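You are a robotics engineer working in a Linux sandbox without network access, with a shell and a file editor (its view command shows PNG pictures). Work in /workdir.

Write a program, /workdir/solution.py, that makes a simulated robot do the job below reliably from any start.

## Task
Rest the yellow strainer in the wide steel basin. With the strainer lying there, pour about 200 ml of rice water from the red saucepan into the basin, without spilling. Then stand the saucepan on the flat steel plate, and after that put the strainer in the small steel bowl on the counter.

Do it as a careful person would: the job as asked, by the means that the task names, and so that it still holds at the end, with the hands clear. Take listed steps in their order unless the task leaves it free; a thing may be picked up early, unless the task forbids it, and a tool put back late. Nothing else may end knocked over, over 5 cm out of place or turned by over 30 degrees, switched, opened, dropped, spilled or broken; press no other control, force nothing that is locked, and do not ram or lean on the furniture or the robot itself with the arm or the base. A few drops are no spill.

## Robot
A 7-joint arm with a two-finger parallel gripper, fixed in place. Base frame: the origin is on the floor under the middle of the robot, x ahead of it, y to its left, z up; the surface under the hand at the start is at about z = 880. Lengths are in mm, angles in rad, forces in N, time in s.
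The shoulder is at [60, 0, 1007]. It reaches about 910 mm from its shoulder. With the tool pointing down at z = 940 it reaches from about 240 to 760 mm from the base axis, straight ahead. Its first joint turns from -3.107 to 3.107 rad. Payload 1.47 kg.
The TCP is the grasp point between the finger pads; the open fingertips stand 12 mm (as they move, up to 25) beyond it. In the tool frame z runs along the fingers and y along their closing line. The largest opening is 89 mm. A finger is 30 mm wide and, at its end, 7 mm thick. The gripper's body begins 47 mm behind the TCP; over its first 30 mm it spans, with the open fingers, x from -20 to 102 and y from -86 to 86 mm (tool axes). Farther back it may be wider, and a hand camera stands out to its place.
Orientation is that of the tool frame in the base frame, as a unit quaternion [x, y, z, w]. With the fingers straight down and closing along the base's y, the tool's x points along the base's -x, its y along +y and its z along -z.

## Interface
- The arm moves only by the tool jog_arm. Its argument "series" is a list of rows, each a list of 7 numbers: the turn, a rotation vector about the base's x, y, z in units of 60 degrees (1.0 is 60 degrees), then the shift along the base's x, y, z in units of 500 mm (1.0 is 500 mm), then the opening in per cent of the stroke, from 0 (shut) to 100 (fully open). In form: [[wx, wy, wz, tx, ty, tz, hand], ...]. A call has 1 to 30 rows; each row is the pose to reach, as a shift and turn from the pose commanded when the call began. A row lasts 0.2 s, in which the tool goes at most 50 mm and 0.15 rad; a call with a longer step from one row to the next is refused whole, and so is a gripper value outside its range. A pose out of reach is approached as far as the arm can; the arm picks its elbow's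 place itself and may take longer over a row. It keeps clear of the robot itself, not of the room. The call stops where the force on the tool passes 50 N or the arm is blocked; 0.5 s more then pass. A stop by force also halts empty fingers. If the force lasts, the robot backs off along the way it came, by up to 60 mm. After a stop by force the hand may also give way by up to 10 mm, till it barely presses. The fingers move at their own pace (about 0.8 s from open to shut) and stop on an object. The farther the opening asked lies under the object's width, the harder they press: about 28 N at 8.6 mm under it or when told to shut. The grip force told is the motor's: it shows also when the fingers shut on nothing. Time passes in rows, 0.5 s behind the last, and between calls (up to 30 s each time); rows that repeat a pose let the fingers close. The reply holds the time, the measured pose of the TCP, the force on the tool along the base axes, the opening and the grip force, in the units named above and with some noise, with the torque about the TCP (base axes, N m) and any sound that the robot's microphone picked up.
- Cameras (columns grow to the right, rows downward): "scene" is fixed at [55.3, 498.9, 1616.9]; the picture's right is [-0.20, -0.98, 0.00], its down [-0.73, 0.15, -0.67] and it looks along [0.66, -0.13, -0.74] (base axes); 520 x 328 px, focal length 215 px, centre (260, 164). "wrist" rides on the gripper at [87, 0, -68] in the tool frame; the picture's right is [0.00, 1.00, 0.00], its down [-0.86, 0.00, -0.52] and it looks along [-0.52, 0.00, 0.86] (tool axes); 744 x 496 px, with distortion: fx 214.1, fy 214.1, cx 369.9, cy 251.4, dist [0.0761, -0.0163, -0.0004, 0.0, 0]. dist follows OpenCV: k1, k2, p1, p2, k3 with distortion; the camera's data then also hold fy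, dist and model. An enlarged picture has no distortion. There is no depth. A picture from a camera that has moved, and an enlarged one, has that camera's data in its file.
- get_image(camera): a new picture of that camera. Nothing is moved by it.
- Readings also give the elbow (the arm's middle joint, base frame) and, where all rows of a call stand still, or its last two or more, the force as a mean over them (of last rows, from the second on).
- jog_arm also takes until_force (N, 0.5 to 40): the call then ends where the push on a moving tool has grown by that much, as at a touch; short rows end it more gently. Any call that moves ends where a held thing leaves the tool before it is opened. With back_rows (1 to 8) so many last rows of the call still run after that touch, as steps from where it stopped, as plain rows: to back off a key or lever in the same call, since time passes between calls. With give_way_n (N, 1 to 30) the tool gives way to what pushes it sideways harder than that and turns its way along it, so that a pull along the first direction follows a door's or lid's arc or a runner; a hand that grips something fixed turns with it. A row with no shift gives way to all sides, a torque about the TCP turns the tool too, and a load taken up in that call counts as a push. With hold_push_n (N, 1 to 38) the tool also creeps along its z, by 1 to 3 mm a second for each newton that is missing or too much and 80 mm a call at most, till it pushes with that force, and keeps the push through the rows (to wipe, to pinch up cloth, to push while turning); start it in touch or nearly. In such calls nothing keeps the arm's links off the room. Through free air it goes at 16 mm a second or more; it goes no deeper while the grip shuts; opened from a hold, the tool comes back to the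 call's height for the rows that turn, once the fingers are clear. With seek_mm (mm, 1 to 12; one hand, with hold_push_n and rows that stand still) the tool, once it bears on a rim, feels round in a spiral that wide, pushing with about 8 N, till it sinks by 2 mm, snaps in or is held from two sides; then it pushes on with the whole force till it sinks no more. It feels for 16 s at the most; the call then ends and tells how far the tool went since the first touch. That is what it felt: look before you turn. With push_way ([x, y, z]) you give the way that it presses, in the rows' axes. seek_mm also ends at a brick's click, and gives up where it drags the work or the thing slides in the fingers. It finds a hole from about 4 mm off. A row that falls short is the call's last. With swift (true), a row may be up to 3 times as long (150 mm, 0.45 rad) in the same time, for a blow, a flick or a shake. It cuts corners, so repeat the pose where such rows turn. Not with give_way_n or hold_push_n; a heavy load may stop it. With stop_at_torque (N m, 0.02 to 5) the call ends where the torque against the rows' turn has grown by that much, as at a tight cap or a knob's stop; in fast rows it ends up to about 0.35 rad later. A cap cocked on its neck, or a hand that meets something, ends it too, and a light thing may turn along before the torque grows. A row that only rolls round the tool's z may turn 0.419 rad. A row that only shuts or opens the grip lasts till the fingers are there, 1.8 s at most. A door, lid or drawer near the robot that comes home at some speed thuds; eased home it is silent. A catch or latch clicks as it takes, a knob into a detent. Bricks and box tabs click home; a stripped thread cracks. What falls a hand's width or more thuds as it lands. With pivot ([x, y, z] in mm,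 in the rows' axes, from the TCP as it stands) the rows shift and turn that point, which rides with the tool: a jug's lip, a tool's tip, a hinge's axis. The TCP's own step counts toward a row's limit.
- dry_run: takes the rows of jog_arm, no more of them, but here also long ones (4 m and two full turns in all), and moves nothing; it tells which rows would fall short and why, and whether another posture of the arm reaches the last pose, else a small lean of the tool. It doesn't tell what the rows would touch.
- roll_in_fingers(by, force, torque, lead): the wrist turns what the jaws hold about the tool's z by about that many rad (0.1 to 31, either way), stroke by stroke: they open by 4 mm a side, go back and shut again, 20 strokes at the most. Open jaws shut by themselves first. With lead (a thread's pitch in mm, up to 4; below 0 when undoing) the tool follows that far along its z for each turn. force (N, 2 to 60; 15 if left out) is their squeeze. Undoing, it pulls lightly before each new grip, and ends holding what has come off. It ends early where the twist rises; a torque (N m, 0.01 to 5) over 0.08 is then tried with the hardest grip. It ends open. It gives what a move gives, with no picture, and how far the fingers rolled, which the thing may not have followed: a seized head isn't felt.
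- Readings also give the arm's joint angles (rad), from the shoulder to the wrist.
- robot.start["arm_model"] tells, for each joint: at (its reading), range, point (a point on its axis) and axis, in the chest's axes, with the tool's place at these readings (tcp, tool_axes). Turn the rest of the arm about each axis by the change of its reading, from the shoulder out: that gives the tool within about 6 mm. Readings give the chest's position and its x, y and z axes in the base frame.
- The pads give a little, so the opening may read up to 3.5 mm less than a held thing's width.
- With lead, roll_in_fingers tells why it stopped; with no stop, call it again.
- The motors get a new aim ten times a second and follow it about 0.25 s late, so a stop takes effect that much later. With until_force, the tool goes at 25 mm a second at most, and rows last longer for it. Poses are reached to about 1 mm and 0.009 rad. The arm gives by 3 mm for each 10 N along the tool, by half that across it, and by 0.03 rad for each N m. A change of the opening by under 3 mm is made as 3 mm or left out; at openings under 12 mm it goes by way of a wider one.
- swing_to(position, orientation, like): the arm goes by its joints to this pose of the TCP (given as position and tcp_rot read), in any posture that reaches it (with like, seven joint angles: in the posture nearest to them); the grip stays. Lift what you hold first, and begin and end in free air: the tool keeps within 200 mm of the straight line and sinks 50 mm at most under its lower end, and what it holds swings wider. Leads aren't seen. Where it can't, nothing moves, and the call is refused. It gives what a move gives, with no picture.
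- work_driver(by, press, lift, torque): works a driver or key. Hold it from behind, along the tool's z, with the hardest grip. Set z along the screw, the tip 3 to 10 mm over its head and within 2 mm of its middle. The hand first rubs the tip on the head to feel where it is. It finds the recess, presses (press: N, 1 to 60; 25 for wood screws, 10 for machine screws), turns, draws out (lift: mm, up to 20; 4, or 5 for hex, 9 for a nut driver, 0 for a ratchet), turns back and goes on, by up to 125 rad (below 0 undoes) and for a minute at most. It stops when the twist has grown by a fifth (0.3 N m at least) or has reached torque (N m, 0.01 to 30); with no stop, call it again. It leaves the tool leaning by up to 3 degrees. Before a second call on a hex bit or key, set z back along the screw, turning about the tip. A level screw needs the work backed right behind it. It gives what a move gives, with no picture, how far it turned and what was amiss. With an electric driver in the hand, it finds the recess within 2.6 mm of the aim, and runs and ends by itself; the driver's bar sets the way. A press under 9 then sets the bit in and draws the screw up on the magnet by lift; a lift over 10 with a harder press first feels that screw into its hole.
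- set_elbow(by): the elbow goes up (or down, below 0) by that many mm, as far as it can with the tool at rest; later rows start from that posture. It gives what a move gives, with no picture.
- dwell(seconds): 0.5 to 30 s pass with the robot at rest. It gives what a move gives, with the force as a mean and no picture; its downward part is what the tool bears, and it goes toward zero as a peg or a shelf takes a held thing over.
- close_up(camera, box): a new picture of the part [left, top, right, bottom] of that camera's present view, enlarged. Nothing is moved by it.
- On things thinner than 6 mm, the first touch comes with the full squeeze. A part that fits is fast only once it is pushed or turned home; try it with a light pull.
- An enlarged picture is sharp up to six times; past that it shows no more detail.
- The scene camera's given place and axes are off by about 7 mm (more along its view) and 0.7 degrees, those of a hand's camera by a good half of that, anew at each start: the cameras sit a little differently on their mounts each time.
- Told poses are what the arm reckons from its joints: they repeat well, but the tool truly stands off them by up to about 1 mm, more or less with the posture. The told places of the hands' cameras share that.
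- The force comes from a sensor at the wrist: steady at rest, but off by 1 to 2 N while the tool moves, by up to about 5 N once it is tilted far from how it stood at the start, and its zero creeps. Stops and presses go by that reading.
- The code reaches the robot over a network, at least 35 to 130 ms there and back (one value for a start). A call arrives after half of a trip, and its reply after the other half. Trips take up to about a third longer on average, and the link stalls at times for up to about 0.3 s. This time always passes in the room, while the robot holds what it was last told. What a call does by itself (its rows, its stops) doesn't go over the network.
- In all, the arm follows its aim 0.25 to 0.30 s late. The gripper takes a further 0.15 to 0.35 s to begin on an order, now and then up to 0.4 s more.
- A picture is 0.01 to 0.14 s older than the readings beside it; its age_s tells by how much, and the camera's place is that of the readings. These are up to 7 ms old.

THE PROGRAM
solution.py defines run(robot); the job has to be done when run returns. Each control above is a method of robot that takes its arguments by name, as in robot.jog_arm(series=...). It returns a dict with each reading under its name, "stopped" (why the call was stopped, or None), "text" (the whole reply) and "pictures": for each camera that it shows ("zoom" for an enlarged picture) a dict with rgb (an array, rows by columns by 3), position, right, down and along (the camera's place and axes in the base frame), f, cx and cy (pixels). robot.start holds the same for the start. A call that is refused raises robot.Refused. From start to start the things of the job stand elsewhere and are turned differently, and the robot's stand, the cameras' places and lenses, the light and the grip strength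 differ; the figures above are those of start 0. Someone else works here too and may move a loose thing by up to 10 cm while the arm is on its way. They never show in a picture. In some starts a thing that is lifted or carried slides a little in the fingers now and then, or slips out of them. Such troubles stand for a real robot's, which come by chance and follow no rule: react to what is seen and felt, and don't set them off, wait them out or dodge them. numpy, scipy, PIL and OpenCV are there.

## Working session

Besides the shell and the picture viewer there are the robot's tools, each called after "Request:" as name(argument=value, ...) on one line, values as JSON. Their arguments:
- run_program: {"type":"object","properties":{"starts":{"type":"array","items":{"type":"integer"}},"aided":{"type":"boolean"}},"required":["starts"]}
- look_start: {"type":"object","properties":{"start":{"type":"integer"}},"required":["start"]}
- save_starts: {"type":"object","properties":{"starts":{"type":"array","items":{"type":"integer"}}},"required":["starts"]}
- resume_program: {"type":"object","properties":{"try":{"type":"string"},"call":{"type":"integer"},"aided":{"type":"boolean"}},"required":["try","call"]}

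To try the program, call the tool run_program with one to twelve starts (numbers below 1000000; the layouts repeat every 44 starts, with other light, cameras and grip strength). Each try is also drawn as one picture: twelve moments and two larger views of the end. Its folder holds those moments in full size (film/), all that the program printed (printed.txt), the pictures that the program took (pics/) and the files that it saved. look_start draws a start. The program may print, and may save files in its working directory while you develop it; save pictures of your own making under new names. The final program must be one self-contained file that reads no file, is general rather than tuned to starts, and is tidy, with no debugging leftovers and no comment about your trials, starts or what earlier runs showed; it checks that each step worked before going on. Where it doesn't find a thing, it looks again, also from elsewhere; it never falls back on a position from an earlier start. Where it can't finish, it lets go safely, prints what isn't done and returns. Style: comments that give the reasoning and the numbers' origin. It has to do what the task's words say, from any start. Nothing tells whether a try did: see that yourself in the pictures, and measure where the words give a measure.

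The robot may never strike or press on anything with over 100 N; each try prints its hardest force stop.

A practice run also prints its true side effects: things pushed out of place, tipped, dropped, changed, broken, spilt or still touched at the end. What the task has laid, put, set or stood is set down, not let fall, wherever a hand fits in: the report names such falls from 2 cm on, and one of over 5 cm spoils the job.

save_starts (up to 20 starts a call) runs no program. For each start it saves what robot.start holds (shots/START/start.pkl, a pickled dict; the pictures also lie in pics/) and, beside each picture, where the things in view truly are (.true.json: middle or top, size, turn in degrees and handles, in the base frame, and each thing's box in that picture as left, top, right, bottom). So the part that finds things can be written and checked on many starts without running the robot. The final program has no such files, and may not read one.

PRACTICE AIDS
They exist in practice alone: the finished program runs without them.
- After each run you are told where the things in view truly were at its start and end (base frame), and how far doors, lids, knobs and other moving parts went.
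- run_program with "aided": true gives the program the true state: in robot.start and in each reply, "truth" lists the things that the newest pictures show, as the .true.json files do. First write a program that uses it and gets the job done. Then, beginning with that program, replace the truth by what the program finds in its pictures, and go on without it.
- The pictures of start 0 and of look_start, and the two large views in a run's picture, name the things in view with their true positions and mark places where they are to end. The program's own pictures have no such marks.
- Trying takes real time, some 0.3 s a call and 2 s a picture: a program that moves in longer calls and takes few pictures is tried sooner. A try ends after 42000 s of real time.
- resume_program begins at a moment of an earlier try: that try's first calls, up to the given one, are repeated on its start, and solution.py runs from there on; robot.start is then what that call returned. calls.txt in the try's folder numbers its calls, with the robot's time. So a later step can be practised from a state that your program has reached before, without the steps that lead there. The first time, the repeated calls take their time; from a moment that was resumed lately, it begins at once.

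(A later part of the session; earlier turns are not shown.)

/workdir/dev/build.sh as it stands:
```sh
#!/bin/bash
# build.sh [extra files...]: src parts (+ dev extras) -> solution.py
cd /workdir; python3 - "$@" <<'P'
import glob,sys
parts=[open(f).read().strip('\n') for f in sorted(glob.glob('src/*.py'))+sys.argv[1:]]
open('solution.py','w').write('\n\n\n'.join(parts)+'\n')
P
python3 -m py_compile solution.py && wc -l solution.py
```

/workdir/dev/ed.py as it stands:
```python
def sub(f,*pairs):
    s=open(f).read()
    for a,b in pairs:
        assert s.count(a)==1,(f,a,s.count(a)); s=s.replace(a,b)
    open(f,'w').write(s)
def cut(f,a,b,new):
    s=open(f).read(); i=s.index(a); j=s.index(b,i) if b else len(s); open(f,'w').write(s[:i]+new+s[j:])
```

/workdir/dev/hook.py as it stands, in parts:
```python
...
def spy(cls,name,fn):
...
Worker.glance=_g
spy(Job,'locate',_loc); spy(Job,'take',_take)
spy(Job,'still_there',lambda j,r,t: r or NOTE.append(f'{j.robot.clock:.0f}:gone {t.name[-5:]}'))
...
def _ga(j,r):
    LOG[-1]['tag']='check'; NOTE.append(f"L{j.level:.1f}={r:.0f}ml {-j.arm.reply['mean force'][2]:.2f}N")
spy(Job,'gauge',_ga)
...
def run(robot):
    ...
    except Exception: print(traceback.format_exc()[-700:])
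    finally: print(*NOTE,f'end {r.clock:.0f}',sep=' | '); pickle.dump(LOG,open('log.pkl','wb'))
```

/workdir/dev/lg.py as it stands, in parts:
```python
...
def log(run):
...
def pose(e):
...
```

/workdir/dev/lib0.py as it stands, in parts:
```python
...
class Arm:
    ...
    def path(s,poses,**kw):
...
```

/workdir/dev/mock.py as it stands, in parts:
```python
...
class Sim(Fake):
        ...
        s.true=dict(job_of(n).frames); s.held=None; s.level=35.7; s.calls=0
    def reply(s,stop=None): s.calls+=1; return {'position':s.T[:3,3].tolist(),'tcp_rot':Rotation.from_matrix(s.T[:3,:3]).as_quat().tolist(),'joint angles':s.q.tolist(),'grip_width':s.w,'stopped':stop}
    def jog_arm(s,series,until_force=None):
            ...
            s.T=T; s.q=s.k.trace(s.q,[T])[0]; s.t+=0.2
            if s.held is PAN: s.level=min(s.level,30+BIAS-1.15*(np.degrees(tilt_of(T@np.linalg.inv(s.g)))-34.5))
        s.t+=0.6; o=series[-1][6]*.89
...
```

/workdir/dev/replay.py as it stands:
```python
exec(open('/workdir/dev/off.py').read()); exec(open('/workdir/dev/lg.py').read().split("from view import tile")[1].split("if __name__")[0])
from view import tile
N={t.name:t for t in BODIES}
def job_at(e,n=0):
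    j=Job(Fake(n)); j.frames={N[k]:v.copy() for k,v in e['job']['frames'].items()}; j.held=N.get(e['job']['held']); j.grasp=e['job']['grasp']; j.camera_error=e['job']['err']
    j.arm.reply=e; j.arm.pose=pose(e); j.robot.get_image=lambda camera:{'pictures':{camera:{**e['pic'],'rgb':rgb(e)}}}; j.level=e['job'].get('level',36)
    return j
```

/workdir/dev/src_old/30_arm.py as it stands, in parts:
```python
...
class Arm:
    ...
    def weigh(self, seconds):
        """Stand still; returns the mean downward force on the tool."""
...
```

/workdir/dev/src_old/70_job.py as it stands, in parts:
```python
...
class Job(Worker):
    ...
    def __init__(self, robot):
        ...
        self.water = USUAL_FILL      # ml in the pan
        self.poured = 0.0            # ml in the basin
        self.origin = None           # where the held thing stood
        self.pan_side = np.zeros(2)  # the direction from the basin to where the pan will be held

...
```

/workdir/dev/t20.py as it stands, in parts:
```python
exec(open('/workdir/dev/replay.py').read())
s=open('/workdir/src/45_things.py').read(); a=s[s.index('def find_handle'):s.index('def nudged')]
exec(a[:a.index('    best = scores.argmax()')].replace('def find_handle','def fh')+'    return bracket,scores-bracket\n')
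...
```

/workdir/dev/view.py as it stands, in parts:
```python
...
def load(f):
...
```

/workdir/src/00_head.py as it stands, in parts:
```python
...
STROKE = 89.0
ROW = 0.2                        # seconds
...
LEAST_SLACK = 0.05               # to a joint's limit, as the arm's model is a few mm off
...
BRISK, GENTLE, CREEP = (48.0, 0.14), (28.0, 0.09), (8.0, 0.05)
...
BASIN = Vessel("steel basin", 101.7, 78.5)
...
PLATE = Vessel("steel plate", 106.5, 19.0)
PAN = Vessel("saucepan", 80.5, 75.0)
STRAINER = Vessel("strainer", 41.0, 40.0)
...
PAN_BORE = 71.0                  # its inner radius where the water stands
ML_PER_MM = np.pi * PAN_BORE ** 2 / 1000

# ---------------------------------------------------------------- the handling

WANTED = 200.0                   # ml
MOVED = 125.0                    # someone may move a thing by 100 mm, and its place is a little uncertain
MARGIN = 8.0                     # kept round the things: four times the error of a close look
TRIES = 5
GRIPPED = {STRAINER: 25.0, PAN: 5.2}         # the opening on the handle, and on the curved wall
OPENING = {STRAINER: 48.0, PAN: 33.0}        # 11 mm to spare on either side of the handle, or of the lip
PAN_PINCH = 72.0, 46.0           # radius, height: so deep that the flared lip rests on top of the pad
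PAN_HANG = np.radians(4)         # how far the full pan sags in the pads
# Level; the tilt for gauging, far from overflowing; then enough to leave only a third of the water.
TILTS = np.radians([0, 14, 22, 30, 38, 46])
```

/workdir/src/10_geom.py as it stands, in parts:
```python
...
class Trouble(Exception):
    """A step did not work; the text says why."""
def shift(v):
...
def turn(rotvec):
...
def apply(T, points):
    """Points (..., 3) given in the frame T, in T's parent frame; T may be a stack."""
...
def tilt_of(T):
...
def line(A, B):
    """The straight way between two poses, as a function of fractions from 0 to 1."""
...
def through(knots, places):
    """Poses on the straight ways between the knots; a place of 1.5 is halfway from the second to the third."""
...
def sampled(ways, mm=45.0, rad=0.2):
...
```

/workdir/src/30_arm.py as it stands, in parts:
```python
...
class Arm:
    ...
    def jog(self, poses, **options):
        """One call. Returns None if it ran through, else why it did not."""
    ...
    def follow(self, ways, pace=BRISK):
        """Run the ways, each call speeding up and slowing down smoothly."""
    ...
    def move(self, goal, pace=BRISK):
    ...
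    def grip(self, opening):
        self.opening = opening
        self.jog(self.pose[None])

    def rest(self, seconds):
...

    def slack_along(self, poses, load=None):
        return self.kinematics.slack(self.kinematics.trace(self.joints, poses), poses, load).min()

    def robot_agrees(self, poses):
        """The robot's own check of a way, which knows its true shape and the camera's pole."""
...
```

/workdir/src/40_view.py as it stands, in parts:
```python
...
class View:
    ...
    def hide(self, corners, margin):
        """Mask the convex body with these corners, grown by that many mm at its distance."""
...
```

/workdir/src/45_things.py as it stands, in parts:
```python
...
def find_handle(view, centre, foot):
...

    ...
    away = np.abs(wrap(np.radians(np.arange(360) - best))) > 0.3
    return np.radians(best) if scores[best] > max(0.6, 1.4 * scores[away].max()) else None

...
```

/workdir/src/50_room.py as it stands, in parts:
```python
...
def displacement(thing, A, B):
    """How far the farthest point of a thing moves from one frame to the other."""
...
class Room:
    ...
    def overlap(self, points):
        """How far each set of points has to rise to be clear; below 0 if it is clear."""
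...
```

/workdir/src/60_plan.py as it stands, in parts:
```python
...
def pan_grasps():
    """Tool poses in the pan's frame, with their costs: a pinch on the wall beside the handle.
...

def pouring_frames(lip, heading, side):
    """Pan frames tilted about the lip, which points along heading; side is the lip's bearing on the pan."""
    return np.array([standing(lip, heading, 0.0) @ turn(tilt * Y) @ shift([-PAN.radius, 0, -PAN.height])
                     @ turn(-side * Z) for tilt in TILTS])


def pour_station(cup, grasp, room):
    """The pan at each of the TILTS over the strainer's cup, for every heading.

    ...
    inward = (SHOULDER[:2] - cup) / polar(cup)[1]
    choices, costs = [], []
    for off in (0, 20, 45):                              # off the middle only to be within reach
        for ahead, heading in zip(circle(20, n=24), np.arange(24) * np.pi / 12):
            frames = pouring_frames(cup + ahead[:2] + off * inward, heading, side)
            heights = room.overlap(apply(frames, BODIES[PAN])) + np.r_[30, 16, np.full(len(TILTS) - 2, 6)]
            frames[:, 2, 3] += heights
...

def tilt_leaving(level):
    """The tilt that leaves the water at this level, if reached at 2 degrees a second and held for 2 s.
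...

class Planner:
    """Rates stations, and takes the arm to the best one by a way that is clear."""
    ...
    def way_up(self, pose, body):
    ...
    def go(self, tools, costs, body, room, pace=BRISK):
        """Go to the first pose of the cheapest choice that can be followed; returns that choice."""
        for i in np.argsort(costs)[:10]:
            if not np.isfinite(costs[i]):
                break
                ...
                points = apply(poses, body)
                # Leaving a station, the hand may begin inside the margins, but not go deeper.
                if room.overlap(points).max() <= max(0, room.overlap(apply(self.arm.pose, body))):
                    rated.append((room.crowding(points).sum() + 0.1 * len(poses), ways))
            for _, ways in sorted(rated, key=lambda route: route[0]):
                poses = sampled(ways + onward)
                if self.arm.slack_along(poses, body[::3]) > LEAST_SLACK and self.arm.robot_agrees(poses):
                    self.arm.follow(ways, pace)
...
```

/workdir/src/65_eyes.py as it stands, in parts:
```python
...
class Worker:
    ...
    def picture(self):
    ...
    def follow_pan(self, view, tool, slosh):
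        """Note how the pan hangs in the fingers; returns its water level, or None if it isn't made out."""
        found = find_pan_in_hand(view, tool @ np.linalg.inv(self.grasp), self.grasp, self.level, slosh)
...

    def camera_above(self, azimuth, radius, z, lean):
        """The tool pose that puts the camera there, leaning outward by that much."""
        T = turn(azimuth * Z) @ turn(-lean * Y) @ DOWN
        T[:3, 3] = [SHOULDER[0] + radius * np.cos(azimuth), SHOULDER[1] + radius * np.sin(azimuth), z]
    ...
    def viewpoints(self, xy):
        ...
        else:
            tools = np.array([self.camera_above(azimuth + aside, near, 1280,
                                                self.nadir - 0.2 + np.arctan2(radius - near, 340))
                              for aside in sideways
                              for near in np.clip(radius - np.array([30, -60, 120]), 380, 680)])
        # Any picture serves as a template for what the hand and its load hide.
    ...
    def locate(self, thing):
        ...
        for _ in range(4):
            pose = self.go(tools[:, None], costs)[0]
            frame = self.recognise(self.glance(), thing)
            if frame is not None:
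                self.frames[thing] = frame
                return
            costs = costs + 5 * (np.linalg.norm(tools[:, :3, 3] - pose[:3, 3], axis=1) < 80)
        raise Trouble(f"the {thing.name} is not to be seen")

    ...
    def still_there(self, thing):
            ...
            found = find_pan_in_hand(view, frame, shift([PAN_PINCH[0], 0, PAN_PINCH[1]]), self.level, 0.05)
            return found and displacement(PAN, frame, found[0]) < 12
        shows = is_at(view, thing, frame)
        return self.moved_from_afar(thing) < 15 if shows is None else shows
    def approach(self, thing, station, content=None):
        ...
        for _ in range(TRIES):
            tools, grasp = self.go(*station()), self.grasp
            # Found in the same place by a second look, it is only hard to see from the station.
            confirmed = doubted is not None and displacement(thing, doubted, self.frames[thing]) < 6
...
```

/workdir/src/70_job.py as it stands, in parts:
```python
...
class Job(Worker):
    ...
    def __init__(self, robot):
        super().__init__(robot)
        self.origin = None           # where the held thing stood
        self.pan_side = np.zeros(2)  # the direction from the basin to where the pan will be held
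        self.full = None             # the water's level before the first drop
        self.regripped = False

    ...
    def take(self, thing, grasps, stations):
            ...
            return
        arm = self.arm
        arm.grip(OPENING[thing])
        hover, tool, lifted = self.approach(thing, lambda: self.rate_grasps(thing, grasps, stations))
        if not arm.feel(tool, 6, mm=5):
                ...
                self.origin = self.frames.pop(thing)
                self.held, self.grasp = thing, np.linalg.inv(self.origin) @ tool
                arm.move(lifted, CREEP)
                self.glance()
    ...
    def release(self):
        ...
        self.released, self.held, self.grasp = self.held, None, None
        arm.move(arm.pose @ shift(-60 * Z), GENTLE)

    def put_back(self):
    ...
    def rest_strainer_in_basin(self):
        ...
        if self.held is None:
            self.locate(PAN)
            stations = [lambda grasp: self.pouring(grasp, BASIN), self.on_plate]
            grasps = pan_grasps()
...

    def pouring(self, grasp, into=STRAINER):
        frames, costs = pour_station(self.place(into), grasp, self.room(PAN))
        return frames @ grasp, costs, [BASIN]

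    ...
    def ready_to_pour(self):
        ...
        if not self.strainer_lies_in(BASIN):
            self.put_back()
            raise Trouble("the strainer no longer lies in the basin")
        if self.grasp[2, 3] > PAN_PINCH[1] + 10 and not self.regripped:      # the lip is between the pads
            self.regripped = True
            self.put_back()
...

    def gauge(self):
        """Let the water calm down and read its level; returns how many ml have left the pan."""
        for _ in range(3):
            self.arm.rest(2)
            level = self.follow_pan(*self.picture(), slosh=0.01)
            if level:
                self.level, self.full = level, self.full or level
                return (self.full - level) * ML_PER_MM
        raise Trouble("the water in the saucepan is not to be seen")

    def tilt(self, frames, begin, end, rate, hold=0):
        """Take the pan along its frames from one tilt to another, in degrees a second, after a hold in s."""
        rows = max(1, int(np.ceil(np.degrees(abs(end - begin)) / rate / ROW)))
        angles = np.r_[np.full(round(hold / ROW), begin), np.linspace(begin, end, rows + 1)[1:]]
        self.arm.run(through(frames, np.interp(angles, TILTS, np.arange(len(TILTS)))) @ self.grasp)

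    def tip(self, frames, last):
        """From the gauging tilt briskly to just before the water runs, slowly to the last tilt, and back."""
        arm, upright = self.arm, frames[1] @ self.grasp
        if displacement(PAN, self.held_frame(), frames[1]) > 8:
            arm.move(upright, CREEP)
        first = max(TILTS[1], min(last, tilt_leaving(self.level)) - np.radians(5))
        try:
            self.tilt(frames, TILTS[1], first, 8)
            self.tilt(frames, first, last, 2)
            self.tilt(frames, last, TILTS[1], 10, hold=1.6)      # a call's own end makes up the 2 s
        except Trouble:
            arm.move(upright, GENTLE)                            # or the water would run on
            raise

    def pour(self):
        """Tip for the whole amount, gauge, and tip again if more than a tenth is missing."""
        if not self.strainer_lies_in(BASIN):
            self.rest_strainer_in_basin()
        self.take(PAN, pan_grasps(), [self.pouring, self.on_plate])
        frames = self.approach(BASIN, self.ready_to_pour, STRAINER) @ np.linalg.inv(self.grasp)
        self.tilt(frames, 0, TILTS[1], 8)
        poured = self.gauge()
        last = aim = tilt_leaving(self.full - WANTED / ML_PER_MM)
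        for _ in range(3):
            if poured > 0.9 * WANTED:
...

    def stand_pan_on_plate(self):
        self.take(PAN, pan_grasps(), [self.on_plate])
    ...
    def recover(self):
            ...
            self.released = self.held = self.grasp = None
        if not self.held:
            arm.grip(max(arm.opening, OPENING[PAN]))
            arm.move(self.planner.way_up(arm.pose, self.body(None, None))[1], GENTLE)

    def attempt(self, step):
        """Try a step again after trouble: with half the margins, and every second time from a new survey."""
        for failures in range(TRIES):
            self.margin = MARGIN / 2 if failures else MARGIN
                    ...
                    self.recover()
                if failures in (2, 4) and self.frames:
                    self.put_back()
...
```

```bash
cd /workdir; python3 - <<'E'
import sys; sys.path.insert(0,'dev')
from ed import *
sub('src/00_head.py',
('''how the pan hangs in the fingers and how high the water stands; that level measures the pour.'''.replace('how the pan','the pan'),
 '''the pan hangs in the fingers and how high the water stands. The level tells how far to tip;
level and weight together tell how much was poured.'''),
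('''ML_PER_MM = np.pi * PAN_BORE ** 2 / 1000
''','''ML_PER_MM = 18.0                 # of the level as it shows at the gauging tilt; calibrated by weighing
ML_PER_DEGREE = 20.0             # of further tilt, once the water runs
'''))
cut('src/00_head.py','# Level; the tilt for gauging',None,'''GAUGING = np.radians(14)         # a tilt far from overflowing, with the fingertip out of the water
''')
sub('src/30_arm.py',('''    def slack_along(''','''    def weigh(self):
        """The load in grams, up to an offset that depends on the pose.

        After each move the sensor settles some 15 g off, so this is the mean over a few small lifts.
        """
        forces = []
        for _ in range(5):
            self.run(np.array([shift(3 * Z) @ self.pose] + [self.pose] * 3))
            forces.append(self.reply["ft_force"][2])
        return -np.mean(forces) / 9.81e-3

    def slack_along('''))
sub('src/45_things.py',('''    return np.radians(best) if scores[best] > max(0.6, 1.4 * scores[away].max()) else None''',
'''    # A glint can pass for the bracket, which counts 1, so some of the grip has to show as well.
    return np.radians(best) if scores[best] > max(1.45, 1.4 * scores[away].max()) else None'''))
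sub('src/60_plan.py',
('def pouring_frames(lip, heading, side):','def pouring_frames(lip, heading, side, tilts):'),
('for tilt in TILTS])','for tilt in tilts])'),
('''def pour_station(cup, grasp, room):
    """The pan at each of the TILTS over the strainer's cup, for every heading.''','''def pour_station(cup, grasp, steepest, room):
    """The pan over the strainer's cup, for every heading: level, then from the gauging tilt to the steepest.'''),
('''    choices, costs = [], []
''','''    tilts, clearances = np.r_[0, np.linspace(GAUGING, steepest, 5)], [30, 16, 6, 6, 6, 6]
    choices, costs = [], []
'''),
('heading, side)\n','heading, side, tilts)\n'),
('np.r_[30, 16, np.full(len(TILTS) - 2, 6)]','clearances'),
('''                if self.arm.slack_along(poses, body[::3]) > LEAST_SLACK and self.arm.robot_agrees(poses):''',
'''                if self.arm.slack_along(poses, body[::3]) > tightest and self.arm.robot_agrees(poses):'''),
('''        for i in np.argsort(costs)[:10]:
''','''        # Leaving a station, the hand may begin inside the margins, but not go deeper.
        deepest = max(0, room.overlap(apply(self.arm.pose, body)))
        tightest = np.clip(self.arm.slack_along(self.arm.pose[None], body[::3]) - 0.01, 0, LEAST_SLACK)
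        for i in np.argsort(costs)[:10]:
'''),
('''                # Leaving a station, the hand may begin inside the margins, but not go deeper.
                if room.overlap(points).max() <= max(0, room.overlap(apply(self.arm.pose, body))):''','''                if room.overlap(points).max() <= deepest:'''))
cut('src/60_plan.py','def tilt_leaving','class Planner','''def brink(level):
    """The tilt beyond which water at this level leaves the pan, if reached at 2 degrees a second and held for 2 s.

    The line is measured: the water stands some 8 mm higher over the lip than geometry alone gives.
    """
    return np.radians(35.4 + (30 - level) * ML_PER_MM / ML_PER_DEGREE)


''')
sub('src/65_eyes.py',
('''            tools = np.array([self.camera_above(azimuth + aside, near, 1280,
                                                self.nadir - 0.2 + np.arctan2(radius - near, 340))
                              for aside in sideways
''','''            tools = np.array([self.camera_above(azimuth + aside, near, 1280,
                                                self.nadir - 0.2 + np.arctan2(radius - near, 340), twist)
                              for aside in sideways for twist in (0, -1, 1)
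'''),
('''    def camera_above(self, azimuth, radius, z, lean):
        """The tool pose that puts the camera there, leaning outward by that much."""
        T = turn(azimuth * Z)''','''    def camera_above(self, azimuth, radius, z, lean, twist=0):
        """The tool pose that puts the camera there, leaning outward by that much, then twisted about the upright."""
        T = turn((azimuth + twist) * Z)'''),
('''            pose = self.go(tools[:, None], costs)[0]
''','''            pose = self.go(tools[:, None], costs)[0]
            if thing is PAN:                             # half-shut fingers hide its handle
                self.arm.grip(STROKE)
'''),
('''            costs = costs + 5 * (np.linalg.norm(tools[:, :3, 3] - pose[:3, 3], axis=1) < 80)
''','''            # Another place moves the glints; another twist, what the fingers hide.
            costs = (costs + 5 * (np.linalg.norm(tools[:, :3, 3] - pose[:3, 3], axis=1) < 80)
                     + (tools[:, :3, 1] @ pose[:3, 1] > 0.8))
'''),
('''            return found and displacement(PAN, frame, found[0]) < 12
''','''            if not found or displacement(PAN, frame, found[0]) > 12:
                return False
            self.level = found[1]
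            return True
'''),
('''            tools, grasp = self.go(*station()), self.grasp
''','''            if not self.held:
                self.arm.grip(OPENING[thing])
            tools, grasp = self.go(*station()), self.grasp
'''))
sub('src/70_job.py',
('''        self.origin = None           # where the held thing stood
''','''        self.origin = None           # where the held thing stood, and
        self.first_grasp = None      # how it was taken
'''),
('''        self.full = None             # the water's level before the first drop
''','''        self.poured = 0.0            # ml
'''),
('''        arm.grip(OPENING[thing])
        hover,''','''        hover,'''),
('''                self.held, self.grasp = thing, np.linalg.inv(self.origin) @ tool
''','''                self.grasp = self.first_grasp = np.linalg.inv(self.origin) @ tool
                self.held = thing
'''),
('''        arm.move(arm.pose @ shift(-60 * Z), GENTLE)
''','''        # At the end of its reach the hand can only draw back if it leans as it goes.
        ways = [line(arm.pose, arm.pose @ shift(-60 * Z) @ turn(lean * Y)) for lean in (0, 0.3, -0.3)]
        arm.follow([max(ways, key=lambda way: min(arm.slack_along(sampled([way])), 2 * LEAST_SLACK))], GENTLE)
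'''),
('''    def pouring(self, grasp, into=STRAINER):
        frames, costs = pour_station(self.place(into), grasp, self.room(PAN))
''','''    def further_tilt(self):
        """How far beyond the brink the pan has to go for what is still to be poured."""
        return np.radians((WANTED - self.poured) / ML_PER_DEGREE)

    def pouring(self, grasp, into=STRAINER):
        steepest = brink(self.level) + self.further_tilt() + np.radians(7)       # with some to spare
        frames, costs = pour_station(self.place(into), grasp, steepest, self.room(PAN))
'''),
('''        if self.grasp[2, 3] > PAN_PINCH[1] + 10 and not self.regripped:      # the lip is between the pads''',
'''        if self.grasp[2, 3] > self.first_grasp[2, 3] + 10 and not self.regripped:    # the lip is between the pads'''),
('''        self.locate(PAN)
        if self.distance(PAN, PLATE) > 28:''','''        if not self.still_there(PAN):
            self.locate(PAN)
        if self.distance(PAN, PLATE) > 28:'''),
('''        for failures in range(TRIES):''','''        for failures in range(TRIES):'''),
('if failures in (2, 4) and self.frames:','if failures and failures % 2 == 0 and self.frames:'))
sub('src/00_head.py',('TRIES = 5','TRIES = 7'))
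cut('src/70_job.py','    def gauge(self)','    def stand_pan_on_plate','''    def gauge(self):
        """The pan's content in ml, each up to an offset: by the water's level (NaN if unseen) and by weight."""
        weight = self.arm.weigh()                        # meanwhile the water calms down
        level = self.follow_pan(*self.picture(), slosh=0.01)
        self.level = level or self.level
        return np.array([(level or np.nan) * ML_PER_MM, weight])

    def tilt(self, frames, begin, end, rate, hold=0):
        """Take the pan along its frames from one tilt to another, in degrees a second, after a hold in s."""
        rows = max(1, int(np.ceil(np.degrees(abs(end - begin)) / rate / ROW)))
        angles = np.r_[np.full(round(hold / ROW), begin), np.linspace(begin, end, rows + 1)[1:]]
        places = np.interp(angles, [tilt_of(frame) for frame in frames], np.arange(len(frames)))
        self.arm.run(through(frames, places) @ self.grasp)

    def tip(self, frames, first, last):
        """From the gauging tilt briskly to just before the first, slowly to the last, and back."""
        first = max(GAUGING, first - np.radians(5))
        try:
            self.tilt(frames, GAUGING, first, 8)
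            self.tilt(frames, first, last, 2)
            self.tilt(frames, last, GAUGING, 10, hold=1.6)       # a call's own end makes up the 2 s
        except Trouble:
            self.arm.move(frames[1] @ self.grasp, GENTLE)        # or the water would run on

    def pour(self):
        """Tip for the whole amount, gauge, and tip again if more than a tenth is missing."""
        if self.poured > ENOUGH:
            return
        if not self.strainer_lies_in(BASIN):
            self.rest_strainer_in_basin()
        self.take(PAN, pan_grasps(), [self.pouring, self.on_plate])
        frames = self.approach(BASIN, self.ready_to_pour, STRAINER) @ np.linalg.inv(self.grasp)
        self.tilt(frames, 0, GAUGING, 8)
        content = self.gauge()
        first = brink(self.level)
        for _ in range(3):
            if displacement(PAN, self.held_frame(), frames[1]) > 8:      # it has slid in the fingers
                self.arm.move(frames[1] @ self.grasp, CREEP)
                content = self.gauge()
            last = min(first + self.further_tilt(), tilt_of(frames[-1]))
            self.tip(frames, first, last)
            before, content = content, self.gauge()
            # The level is the finer measure, but its fit can go astray; the weight is good to some 13 ml.
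            seen, weighed = before - content
            self.poured += (2 * seen + weighed) / 3 if abs(seen - weighed) < 40 else weighed
            if self.poured > ENOUGH:
                break
            # The tip ended while the water still ran, and a swing in the fingers may have cut it short.
            first = last - np.radians(0.5) + min(0, tilt_of(self.held_frame()) - GAUGING)
        self.arm.move(frames[0] @ self.grasp, CREEP)
        if self.poured <= ENOUGH:
            raise Trouble(f"only {self.poured:.0f} ml are poured")

''')
sub('src/00_head.py',('WANTED = 200.0                   # ml','WANTED, ENOUGH = 200.0, 180.0    # ml'))
E
cat > dev/t21.py <<'E'
exec(open('/workdir/dev/replay.py').read())
L=pickle.load(open('/workdir/runs/024_start5/log.pkl','rb')); j=job_at(L[125],5); e=L[127]; j.arm.reply=e; j.arm.pose=pose(e); j.arm.opening=0
j.arm.robot_agrees=lambda p:True; j.arm.follow=lambda w,p:print('follow',[x(np.array([1.]))[0,:3,3].round() for x in w])
j.glance(); j.arm.reply=L[125]; j.glance(); j.arm.reply=e
t,c=j.viewpoints(j.place(PLATE))
try: j.go(t[:,None],c)
except Trouble as x: print(x,[p[:3,3].round() for p in j.planner.way_up(j.arm.pose,j.body(PAN,j.grasp))])
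L=pickle.load(open('/workdir/runs/024_start27/log.pkl','rb')); j=job_at(L[120],27); e=L[124]; j.arm.reply=e; j.arm.pose=pose(e); arm=j.arm
print([arm.slack_along(sampled([line(arm.pose, arm.pose @ shift(-60 * Z) @ turn(lean * Y))])) for lean in (0, 0.3, -0.3)])
E
python3 dev/t21.py
```

```text
follow [array([ 773., -361., 1063.]), array([ 399., -172., 1063.]), array([ 380.,  205., 1132.]), array([ 387.,  210., 1132.])]
[np.float64(-1.0), np.float64(0.5486930629658241), np.float64(-1.0)]
```

```bash
cd /workdir; cat dev/exp_dry.py; python3 - <<'E'
import sys; sys.path.insert(0,'dev')
from ed import *
sub('src/70_job.py',('''            return
        arm = self.arm
        hover,''','''            return
        self.put_back()
        arm = self.arm
        hover,'''))
sub('src/30_arm.py',('''        self.opening = opening
        self.jog(self.pose[None])
''','''        if opening != self.opening:
            self.opening = opening
            self.jog(self.pose[None])
'''))
sub('dev/mock.py',("'stopped':stop}","'stopped':stop,'ft_force':[0,0,-s.level*.1766+np.random.randn()*.16]}"),("30+BIAS-1.15*(np.degrees(tilt_of(T@np.linalg.inv(s.g)))-34.5)","30+BIAS-1.1*(np.degrees(tilt_of(T@np.linalg.inv(s.g)))-35.4)"))
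sub('dev/hook.py',('''NOTE.append(f"L{j.level:.1f}={r:.0f}ml {-j.arm.reply['mean force'][2]:.2f}N")''','''NOTE.append(f"L{r[0]/ML_PER_MM:.1f} {r[1]:.0f}g")'''),
("f'end {r.clock:.0f}'","f'poured {JOB.poured:.0f} end {r.clock:.0f}'"),
("spy(Job,'locate',_loc)","spy(Job,'recognise',lambda j,r,v,t: r is None and NOTE.append('no '+t.name[-5:]))\nspy(Job,'locate',_loc)"))
E
(python3 dev/mock.py $(seq -s, 0 15) > /tmp/m1.txt 2>&1 &  python3 dev/mock.py $(seq -s, 16 31) > /tmp/m2.txt 2>&1; wait); cat /tmp/m1.txt /tmp/m2.txt
```

```text
def _hover(self):
    self.arm.grip(OPENING[PAN]); self.approach(PAN, lambda: self.rate_grasps(PAN, pan_grasps(), [self.pouring, self.on_plate]))
Job.pour=_hover; Job.stand_pan_on_plate=lambda s: None
0 robot 210s wet 136s calls 93 poured 199 cpu 10
1 robot 237s wet 155s calls 104 poured 185 cpu 10
2 robot 217s wet 147s calls 97 poured 199 cpu 12
3 robot 227s wet 152s calls 101 poured 184 cpu 12
4 robot 219s wet 142s calls 102 poured 199 cpu 10
5 robot 230s wet 157s calls 106 poured 189 cpu 10
6 robot 210s wet 131s calls 95 poured 199 cpu 11
7 robot 240s wet 156s calls 107 poured 188 cpu 8
8 robot 227s wet 147s calls 100 poured 199 cpu 10
9 robot 229s wet 148s calls 99 poured 185 cpu 10
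10 robot 217s wet 143s calls 97 poured 199 cpu 13
11 robot 226s wet 147s calls 99 poured 188 cpu 7
12 robot 230s wet 150s calls 105 poured 199 cpu 13
13 robot 238s wet 157s calls 104 poured 187 cpu 9
14 robot 209s wet 140s calls 95 poured 199 cpu 12
15 robot 238s wet 159s calls 106 poured 191 cpu 7
16 robot 204s wet 135s calls 95 poured 199 cpu 13
17 robot 233s wet 156s calls 103 poured 190 cpu 11
18 robot 207s wet 134s calls 94 poured 199 cpu 9
19 robot 232s wet 158s calls 101 poured 188 cpu 12
20 robot 219s wet 141s calls 95 poured 199 cpu 12
21 robot 229s wet 155s calls 101 poured 191 cpu 11
22 robot 216s wet 136s calls 99 poured 199 cpu 9
23 robot 239s wet 154s calls 106 poured 191 cpu 7
24 robot 227s wet 144s calls 96 poured 199 cpu 9
25 robot 227s wet 152s calls 106 poured 195 cpu 9
26 robot 207s wet 135s calls 95 poured 199 cpu 10
27 robot 231s wet 151s calls 107 poured 190 cpu 8
28 robot 194s wet 124s calls 91 poured 199 cpu 12
29 robot 243s wet 152s calls 106 poured 194 cpu 8
30 robot 209s wet 127s calls 97 poured 199 cpu 11
31 robot 252s wet 172s calls 110 poured 189 cpu 9
```

```bash
cd /workdir
cat > dev/exp_dry.py <<'E'
def _hover(self):
    self.approach(PAN, lambda: self.rate_grasps(PAN, pan_grasps(), [self.pouring, self.on_plate])); NOTE.append(f'hoverL {self.level:.1f}')
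Job.pour=_hover; Job.stand_pan_on_plate=lambda s: None
E
dev/build.sh dev/hook.py dev/exp_dry.py; python3 -c "print([l+44*k for l,k in zip([2,3,10,11,13,14,15,16,18,19,27,23],[1,7,23,101,999,2000,5001,9000,12345,17000,20000,22000])])"
```

```text
1756 solution.py
[46, 311, 1022, 4455, 43969, 88014, 220059, 396016, 543198, 748019, 880027, 968023]
```

Request:
run_program(starts=[46,311,1022,4455,43969,88014,220059,396016,543198,748019,880027,968023], aided=true)

```text
start 46: the program ran to its end; ended at 174 s after 108 calls; force stops 0; side effects: none; picture: runs/026_start46/film.png
truly, at the start (base frame, mm): strainer middle [637.0, 150.0, 900.0], turned 29.0 degrees; steel basin middle [429.0, 240.0, 919.0], turned 22.0 degrees; saucepan middle [297.0, 443.0, 922.0], turned 41.0 degrees; steel plate middle [141.0, 701.0, 890.0], turned -78.0 degrees; steel bowl middle [568.0, 419.0, 906.0], turned -32.0 degrees
truly, at the end (base frame, mm): strainer middle [576.0, 386.0, 917.0], turned -75.0 degrees; steel basin middle [428.0, 240.0, 919.0], turned 22.0 degrees; saucepan middle [297.0, 443.0, 922.0], turned 41.0 degrees; steel plate middle [141.0, 701.0, 890.0], turned -78.0 degrees; steel bowl middle [568.0, 419.0, 906.0], turned -32.0 degrees; steel tumbler middle [792.0, 389.0, 928.0], turned -45.0 degrees; spray button middle [916.0, 301.0, 1039.0], slid to -0.0 (shut 0.0, open 6.0); funnel middle [824.0, 541.0, 921.0], turned -5.0 degrees; spray head middle [916.0, 301.0, 957.0], turned -45.0 degrees
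truly, parts that move: spray button slides from 0 (shut) to 6 (open) mm: -0 at the start, -0 to -0 on the way, -0 at the end; dial turns from 0 (shut) to 355 (open) degrees: 0 at the start, 0 to 0 on the way, 0 at the end; kitchen scale tare button slides from 0 (shut) to 2 (open) mm: -0 at the start, -0 to -0 on the way, -0 at the end
45:TROUBLE the fingers missed the strainer | 79:str phi0 r130 tw0 lean-0 w25.2 | hoverL 37.2 | 140:str phi0 r133 tw180 lean-20 w25.2 | poured 0 end 174

start 311: the program ran to its end; ended at 213 s after 135 calls; force stops 0; side effects: none; picture: runs/026_start311/film.png
truly, at the start (base frame, mm): strainer middle [391.0, -540.0, 900.0], turned -100.0 degrees; steel basin middle [567.0, -248.0, 919.0], turned 68.0 degrees; saucepan middle [431.0, 59.0, 922.0], turned -164.0 degrees; steel plate middle [375.0, 452.0, 890.0], turned -156.0 degrees; steel bowl middle [809.0, -10.0, 906.0], turned -167.0 degrees
truly, at the end (base frame, mm): strainer middle [789.0, -32.0, 917.0], turned -135.0 degrees; steel basin middle [567.0, -248.0, 919.0], turned 68.0 degrees; saucepan middle [431.0, 59.0, 922.0], turned -164.0 degrees; steel plate middle [375.0, 452.0, 890.0], turned -156.0 degrees; steel bowl middle [809.0, -10.0, 906.0], turned -167.0 degrees; steel tumbler middle [835.0, -285.0, 928.0], turned -90.0 degrees; funnel middle [965.0, -200.0, 921.0], turned -50.0 degrees
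truly, parts that move: ceramic hot plate heat dial turns from 210 (shut) to 0 (open) degrees: 210 at the start, 210 to 210 on the way, 210 at the end; dial turns from 0 (shut) to 355 (open) degrees: 0 at the start, 0 to 0 on the way, 0 at the end; top drawer unit drawer slides from 0 (shut) to 475 (open) mm: 0 at the start, 0 to 0 on the way, 0 at the end; second drawer unit drawer slides from 0 (shut) to 475 (open) mm: 0 at the start, 0 to 0 on the way, 0 at the end; spray button slides from 0 (shut) to 6 (open) mm: -0 at the start, -0 to -0 on the way, -0 at the end
  STOP ['jog', 'follow', 'go', 'go'] stopped in row 1: the held thing left the tool; the commanded pose is now the measured one
35:gone ainer | 52:str phi-0 r125 tw0 lean-35 w24.8 | 53:TROUBLE a move ended early (stopped in row 1: the held thing left the tool; th | 94:str phi0 r125 tw0 lean-35 w25.1 | afar4 | 110:TROUBLE the strainer met something on the way down | 112:TROUBLE there is no clear way within reach | 113:str phi-0 r128 tw0 lean2 w25.7 | hoverL 38.3 | 176:str phi0 r144 tw180 lean-20 w25.1 | poured 0 end 213

start 1022: the program ran to its end; ended at 145 s after 87 calls; force stops 0; side effects: none; picture: runs/026_start1022/film.png
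truly, at the start (base frame, mm): strainer middle [303.0, -484.0, 900.0], turned 102.0 degrees; steel basin middle [321.0, -143.0, 919.0], turned -164.0 degrees; saucepan middle [354.0, 326.0, 922.0], turned 104.0 degrees; steel plate middle [647.0, 382.0, 890.0], turned -166.0 degrees; steel bowl middle [645.0, -270.0, 906.0], turned -140.0 degrees
truly, at the end (base frame, mm): strainer middle [645.0, -236.0, 917.0], turned 90.0 degrees; steel basin middle [321.0, -143.0, 919.0], turned -164.0 degrees; saucepan middle [354.0, 326.0, 922.0], turned 104.0 degrees; steel plate middle [647.0, 382.0, 890.0], turned -166.0 degrees; steel bowl middle [645.0, -270.0, 906.0], turned -140.0 degrees; steel tumbler middle [785.0, -285.0, 928.0], turned -90.0 degrees; spray head middle [810.0, -435.0, 957.0], turned -90.0 degrees; teaspoon middle [580.0, -475.0, 887.0], turned 7.0 degrees; spray bottle middle [810.0, -435.0, 947.0], turned -90.0 degrees; comb middle [600.0, -545.0, 882.0], turned -4.0 degrees; funnel middle [915.0, -200.0, 921.0], turned -50.0 degrees; top drawer unit drawer middle [452.0, -175.0, 755.0], slid to 0.0 (shut 0.0, open 475.0)
truly, parts that move: top drawer unit drawer slides from 0 (shut) to 475 (open) mm: 0 at the start, 0 to 0 on the way, 0 at the end; second drawer unit drawer slides from 0 (shut) to 475 (open) mm: 0 at the start, 0 to 0 on the way, 0 at the end; dial turns from 0 (shut) to 355 (open) degrees: 0 at the start, 0 to 0 on the way, 0 at the end
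48:str phi0 r133 tw180 lean-20 w25.2 | hoverL 37.4 | 112:str phi0 r133 tw180 lean-20 w25.2 | poured 0 end 145

start 4455: the program ran to its end; ended at 146 s after 87 calls; force stops 0; side effects: none; picture: runs/026_start4455/film.png
truly, at the start (base frame, mm): strainer middle [420.0, -296.0, 900.0], turned 172.0 degrees; steel basin middle [358.0, -105.0, 919.0], turned 107.0 degrees; saucepan middle [726.0, 322.0, 922.0], turned 80.0 degrees; steel plate middle [482.0, 385.0, 890.0], turned 103.0 degrees; steel bowl middle [756.0, -49.0, 906.0], turned 40.0 degrees
truly, at the end (base frame, mm): strainer middle [749.0, -15.0, 917.0], turned 105.0 degrees; steel basin middle [358.0, -105.0, 919.0], turned 107.0 degrees; saucepan middle [726.0, 322.0, 922.0], turned 80.0 degrees; steel plate middle [482.0, 385.0, 890.0], turned 103.0 degrees; steel bowl middle [756.0, -49.0, 906.0], turned 40.0 degrees; steel tumbler middle [835.0, -285.0, 928.0], turned -90.0 degrees; funnel middle [965.0, -200.0, 921.0], turned -50.0 degrees; spray button middle [860.0, -435.0, 1039.0], slid to -0.0 (shut 0.0, open 6.0)
truly, parts that move: kitchen scale tare button slides from 0 (shut) to 2 (open) mm: -0 at the start, -0 to -0 on the way, -0 at the end; spray button slides from 0 (shut) to 6 (open) mm: -0 at the start, -0 to -0 on the way, -0 at the end
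42:str phi0 r130 tw180 lean-0 w25.2 | hoverL 36.4 | 110:str phi0 r135 tw180 lean-35 w25.6 | poured 0 end 146

start 43969: the program ran to its end; ended at 140 s after 90 calls; force stops 0; side effects: none; picture: runs/026_start43969/film.png
truly, at the start (base frame, mm): strainer middle [592.0, 33.0, 900.0], turned 122.0 degrees; steel basin middle [353.0, 243.0, 919.0], turned -136.0 degrees; saucepan middle [426.0, 608.0, 922.0], turned 50.0 degrees; steel plate middle [87.0, 621.0, 890.0], turned -162.0 degrees; steel bowl middle [685.0, 292.0, 906.0], turned 91.0 degrees
truly, at the end (base frame, mm): strainer middle [686.0, 261.0, 917.0], turned -90.0 degrees; steel basin middle [353.0, 243.0, 919.0], turned -136.0 degrees; saucepan middle [426.0, 608.0, 922.0], turned 50.0 degrees; steel plate middle [87.0, 621.0, 890.0], turned -162.0 degrees; steel bowl middle [685.0, 292.0, 906.0], turned 91.0 degrees; steel tumbler middle [792.0, 389.0, 928.0], turned -45.0 degrees; spray head middle [916.0, 301.0, 957.0], turned -45.0 degrees; teaspoon middle [781.0, 110.0, 887.0], turned 52.0 degrees; spray bottle middle [916.0, 301.0, 947.0], turned -45.0 degrees; comb middle [845.0, 75.0, 882.0], turned 41.0 degrees; funnel middle [824.0, 541.0, 921.0], turned -5.0 degrees
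truly, parts that move: spray button slides from 0 (shut) to 6 (open) mm: -0 at the start, -0 to -0 on the way, -0 at the end; dial turns from 0 (shut) to 355 (open) degrees: 0 at the start, 0 to 0 on the way, 0 at the end
46:str phi0 r133 tw180 lean-20 w25.2 | hoverL 37.6 | 106:str phi-0 r133 tw180 lean-20 w25.2 | poured 0 end 140

start 88014: the program ran to its end; ended at 134 s after 84 calls; force stops 0; side effects: none; picture: runs/026_start88014/film.png
truly, at the start (base frame, mm): strainer middle [302.0, -409.0, 900.0], turned 99.0 degrees; steel basin middle [442.0, -145.0, 919.0], turned -94.0 degrees; saucepan middle [403.0, 132.0, 922.0], turned -174.0 degrees; steel plate middle [622.0, 390.0, 890.0], turned -152.0 degrees; steel bowl middle [762.0, 34.0, 906.0], turned 25.0 degrees
truly, at the end (base frame, mm): strainer middle [746.0, 62.0, 917.0], turned 120.0 degrees; steel basin middle [442.0, -145.0, 919.0], turned -94.0 degrees; saucepan middle [403.0, 132.0, 922.0], turned -174.0 degrees; steel plate middle [622.0, 390.0, 890.0], turned -152.0 degrees; steel bowl middle [762.0, 34.0, 906.0], turned 25.0 degrees; steel tumbler middle [785.0, -285.0, 928.0], turned -90.0 degrees; funnel middle [915.0, -200.0, 921.0], turned -50.0 degrees
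truly, parts that move: top drawer unit drawer slides from 0 (shut) to 475 (open) mm: 0 at the start, 0 to 0 on the way, 0 at the end; second drawer unit drawer slides from 0 (shut) to 475 (open) mm: 0 at the start, 0 to 0 on the way, 0 at the end
43:str phi0 r133 tw180 lean-20 w25.2 | hoverL 37.0 | 99:str phi0 r133 tw180 lean-20 w25.2 | poured 0 end 134

start 220059: the program ran to its end; ended at 134 s after 90 calls; force stops 0; side effects: none; picture: runs/026_start220059/film.png
truly, at the start (base frame, mm): strainer middle [564.0, 84.0, 900.0], turned -129.0 degrees; steel basin middle [315.0, 319.0, 919.0], turned 117.0 degrees; saucepan middle [482.0, 553.0, 922.0], turned 148.0 degrees; steel plate middle [201.0, 725.0, 890.0], turned 121.0 degrees; steel bowl middle [673.0, 311.0, 906.0], turned -151.0 degrees
truly, at the end (base frame, mm): strainer middle [671.0, 277.0, 917.0], turned -90.0 degrees; steel basin middle [315.0, 319.0, 919.0], turned 117.0 degrees; saucepan middle [482.0, 553.0, 922.0], turned 148.0 degrees; steel plate middle [201.0, 725.0, 890.0], turned 121.0 degrees; steel bowl middle [673.0, 311.0, 906.0], turned -151.0 degrees; steel tumbler middle [792.0, 389.0, 928.0], turned -45.0 degrees; spray head middle [916.0, 301.0, 957.0], turned -45.0 degrees; teaspoon middle [781.0, 110.0, 887.0], turned 52.0 degrees; spray bottle middle [916.0, 301.0, 947.0], turned -45.0 degrees; funnel middle [824.0, 541.0, 921.0], turned -5.0 degrees; comb middle [845.0, 75.0, 882.0], turned 41.0 degrees
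truly, parts that move: dial turns from 0 (shut) to 355 (open) degrees: 0 at the start, 0 to 0 on the way, 0 at the end
44:str phi0 r133 tw180 lean-20 w25.2 | hoverL 37.5 | 100:str phi0 r133 tw180 lean-20 w25.2 | poured 0 end 133

start 396016: the program ran to its end; ended at 144 s after 91 calls; force stops 0; side effects: none; picture: runs/026_start396016/film.png
truly, at the start (base frame, mm): strainer middle [636.0, 182.0, 900.0], turned -128.0 degrees; steel basin middle [383.0, 267.0, 919.0], turned -171.0 degrees; saucepan middle [158.0, 404.0, 922.0], turned -142.0 degrees; steel plate middle [34.0, 639.0, 890.0], turned 157.0 degrees; steel bowl middle [475.0, 543.0, 906.0], turned -129.0 degrees
truly, at the end (base frame, mm): strainer middle [442.0, 553.0, 917.0], turned 165.0 degrees; steel basin middle [383.0, 267.0, 919.0], turned -171.0 degrees; saucepan middle [158.0, 404.0, 922.0], turned -142.0 degrees; steel plate middle [34.0, 639.0, 890.0], turned 157.0 degrees; steel bowl middle [475.0, 543.0, 906.0], turned -129.0 degrees; steel tumbler middle [756.0, 425.0, 928.0], turned -45.0 degrees; funnel middle [788.0, 577.0, 921.0], turned -5.0 degrees
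truly, parts that move: dial turns from 0 (shut) to 355 (open) degrees: 0 at the start, 0 to 0 on the way, 0 at the end; kitchen scale tare button slides from 0 (shut) to 2 (open) mm: -0 at the start, -0 to -0 on the way, -0 at the end
45:str phi0 r133 tw180 lean-20 w25.2 | hoverL 37.0 | 106:str phi0 r133 tw180 lean-20 w25.2 | 125:slid 25mm 7deg | poured 0 end 144

start 543198: the program ran to its end; ended at 179 s after 114 calls; force stops 0; side effects: none; picture: runs/026_start543198/film.png
truly, at the start (base frame, mm): strainer middle [500.0, -370.0, 900.0], turned -177.0 degrees; steel basin middle [338.0, -144.0, 919.0], turned 106.0 degrees; saucepan middle [747.0, 153.0, 922.0], turned 20.0 degrees; steel plate middle [376.0, 380.0, 890.0], turned -168.0 degrees; steel bowl middle [746.0, -105.0, 906.0], turned 41.0 degrees
truly, at the end (base frame, mm): strainer middle [729.0, -134.0, 917.0], turned -120.0 degrees; steel basin middle [338.0, -144.0, 919.0], turned 106.0 degrees; saucepan middle [747.0, 153.0, 922.0], turned 20.0 degrees; steel plate middle [376.0, 380.0, 890.0], turned -168.0 degrees; steel bowl middle [746.0, -105.0, 906.0], turned 41.0 degrees; steel tumbler middle [785.0, -285.0, 928.0], turned -90.0 degrees; funnel middle [915.0, -200.0, 921.0], turned -50.0 degrees; spray button middle [810.0, -435.0, 1039.0], slid to -0.0 (shut 0.0, open 6.0); spray head middle [810.0, -435.0, 957.0], turned -90.0 degrees; jar lid middle [980.0, -305.0, 982.0], turned -90.0 degrees; spray bottle middle [810.0, -435.0, 947.0], turned -90.0 degrees
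truly, parts that move: top drawer unit drawer slides from 0 (shut) to 475 (open) mm: 0 at the start, 0 to 0 on the way, 0 at the end; kitchen scale tare button slides from 0 (shut) to 2 (open) mm: -0 at the start, -0 to -0 on the way, -0 at the end; dial turns from 0 (shut) to 355 (open) degrees: 0 at the start, 0 to 0 on the way, 0 at the end; spray button slides from 0 (shut) to 6 (open) mm: -0 at the start, -0 to -0 on the way, -0 at the end
  STOP ['jog', 'follow', 'go', 'go'] stopped in row 2: the held thing left the tool; the commanded pose is now the measured one
  SOUND ['jog', 'follow', 'go', 'go'] ['heard: thud']
43:str phi0 r133 tw180 lean-20 w25.2 | 46:TROUBLE a move ended early (stopped in row 2: the held thing left the tool; th | 77:str phi0 r133 tw180 lean-20 w25.2 | hoverL 37.7 | 142:str phi0 r133 tw180 lean-20 w25.2 | 157:slid 34mm 10deg | poured 0 end 179

start 748019: the program ran to its end; ended at 134 s after 84 calls; force stops 0; side effects: none; picture: runs/026_start748019/film.png
truly, at the start (base frame, mm): strainer middle [384.0, -449.0, 900.0], turned -133.0 degrees; steel basin middle [361.0, -144.0, 919.0], turned 174.0 degrees; saucepan middle [601.0, 139.0, 922.0], turned 17.0 degrees; steel plate middle [523.0, 445.0, 890.0], turned 50.0 degrees; steel bowl middle [636.0, -210.0, 906.0], turned -23.0 degrees
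truly, at the end (base frame, mm): strainer middle [613.0, -234.0, 917.0], turned -135.0 degrees; steel basin middle [361.0, -144.0, 919.0], turned 174.0 degrees; saucepan middle [601.0, 139.0, 922.0], turned 17.0 degrees; steel plate middle [523.0, 445.0, 890.0], turned 50.0 degrees; steel bowl middle [636.0, -210.0, 906.0], turned -23.0 degrees; steel tumbler middle [785.0, -235.0, 928.0], turned -90.0 degrees; spray head middle [810.0, -385.0, 957.0], turned -90.0 degrees; teaspoon middle [580.0, -425.0, 887.0], turned 7.0 degrees; spray bottle middle [810.0, -385.0, 947.0], turned -90.0 degrees; comb middle [600.0, -495.0, 882.0], turned -4.0 degrees; top drawer unit drawer middle [452.0, -125.0, 755.0], slid to 0.0 (shut 0.0, open 475.0); funnel middle [915.0, -150.0, 921.0], turned -50.0 degrees
truly, parts that move: ceramic hot plate heat dial turns from 210 (shut) to 0 (open) degrees: 210 at the start, 210 to 210 on the way, 210 at the end; top drawer unit drawer slides from 0 (shut) to 475 (open) mm: 0 at the start, 0 to 0 on the way, 0 at the end; second drawer unit drawer slides from 0 (shut) to 475 (open) mm: 0 at the start, 0 to 0 on the way, 0 at the end; dial turns from 0 (shut) to 355 (open) degrees: 0 at the start, 0 to 0 on the way, 0 at the end
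44:str phi-0 r133 tw180 lean-20 w25.2 | hoverL 37.9 | 105:str phi0 r133 tw180 lean-20 w25.2 | poured 0 end 134

start 880027: the program ran to its end; ended at 284 s after 180 calls; force stops 0; side effects: none; picture: runs/026_start880027/film.png
truly, at the start (base frame, mm): strainer middle [647.0, 64.0, 900.0], turned -75.0 degrees; steel basin middle [477.0, 325.0, 919.0], turned -125.0 degrees; saucepan middle [346.0, 490.0, 922.0], turned -134.0 degrees; steel plate middle [250.0, 832.0, 890.0], turned -157.0 degrees; steel bowl middle [671.0, 511.0, 906.0], turned -123.0 degrees
truly, at the end (base frame, mm): strainer middle [670.0, 481.0, 917.0], turned -89.0 degrees; steel basin middle [471.0, 373.0, 919.0], turned -121.0 degrees; saucepan middle [346.0, 490.0, 922.0], turned -134.0 degrees; steel plate middle [250.0, 832.0, 890.0], turned -157.0 degrees; steel bowl middle [671.0, 511.0, 906.0], turned -123.0 degrees; steel tumbler middle [827.0, 424.0, 928.0], turned -45.0 degrees; spray button middle [951.0, 336.0, 1039.0], slid to -0.0 (shut 0.0, open 6.0); funnel middle [859.0, 576.0, 921.0], turned -5.0 degrees; spray head middle [951.0, 336.0, 957.0], turned -45.0 degrees
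truly, parts that move: ceramic hot plate heat dial turns from 210 (shut) to 0 (open) degrees: 210 at the start, 210 to 210 on the way, 210 at the end; dial turns from 0 (shut) to 355 (open) degrees: 0 at the start, 0 to 0 on the way, 0 at the end; kitchen scale tare button slides from 0 (shut) to 2 (open) mm: -0 at the start, -0 to -0 on the way, -0 at the end; spray button slides from 0 (shut) to 6 (open) mm: -0 at the start, -0 to -0 on the way, -0 at the end
  STOP ['jog', 'follow', 'go', 'go'] stopped in row 5: the held thing left the tool; the commanded pose is now the measured one
51:str phi0 r133 tw180 lean-20 w25.3 | 53:TROUBLE a move ended early (stopped in row 5: the held thing left the tool; th | 93:str phi-0 r130 tw180 lean-0 w25.3 | 112:TROUBLE the strainer met something on the way down | 120:slid 12mm 1deg | 179:str phi0 r130 tw180 lean-0 w25.3 | 196:slid 14mm 4deg | hoverL 38.3 | 246:str phi-0 r135 tw180 lean-35 w25.3 | 256:slid 16mm 5deg | poured 0 end 284

start 968023: the program ran to its end; ended at 163 s after 98 calls; force stops 0; side effects: none; picture: runs/026_start968023/film.png
truly, at the start (base frame, mm): strainer middle [674.0, -182.0, 900.0], turned -57.0 degrees; steel basin middle [350.0, 204.0, 919.0], turned 74.0 degrees; saucepan middle [408.0, 637.0, 922.0], turned -17.0 degrees; steel plate middle [6.0, 613.0, 890.0], turned -129.0 degrees; steel bowl middle [609.0, 372.0, 906.0], turned -179.0 degrees
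truly, at the end (base frame, mm): strainer middle [619.0, 340.0, 917.0], turned -75.0 degrees; steel basin middle [350.0, 204.0, 919.0], turned 74.0 degrees; saucepan middle [408.0, 637.0, 922.0], turned -17.0 degrees; steel plate middle [6.0, 613.0, 890.0], turned -129.0 degrees; steel bowl middle [609.0, 372.0, 906.0], turned -179.0 degrees; steel tumbler middle [792.0, 389.0, 928.0], turned -45.0 degrees; spray head middle [916.0, 301.0, 957.0], turned -45.0 degrees; funnel middle [824.0, 541.0, 921.0], turned -5.0 degrees; spray bottle middle [916.0, 301.0, 947.0], turned -45.0 degrees; teaspoon middle [781.0, 110.0, 887.0], turned 52.0 degrees
truly, parts that move: ceramic hot plate heat dial turns from 210 (shut) to 0 (open) degrees: 210 at the start, 210 to 210 on the way, 210 at the end; top drawer unit drawer slides from 0 (shut) to 475 (open) mm: 0 at the start, 0 to 0 on the way, 0 at the end; kitchen scale tare button slides from 0 (shut) to 2 (open) mm: -0 at the start, -0 to -0 on the way, -0 at the end; spray button slides from 0 (shut) to 6 (open) mm: -0 at the start, -0 to -0 on the way, -0 at the end; dial turns from 0 (shut) to 355 (open) degrees: 0 at the start, 0 to 0 on the way, 0 at the end
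51:str phi0 r127 tw0 lean-20 w25.3 | afar4 | hoverL 37.3 | 127:str phi0 r135 tw180 lean-35 w25.3 | poured 0 end 162
```

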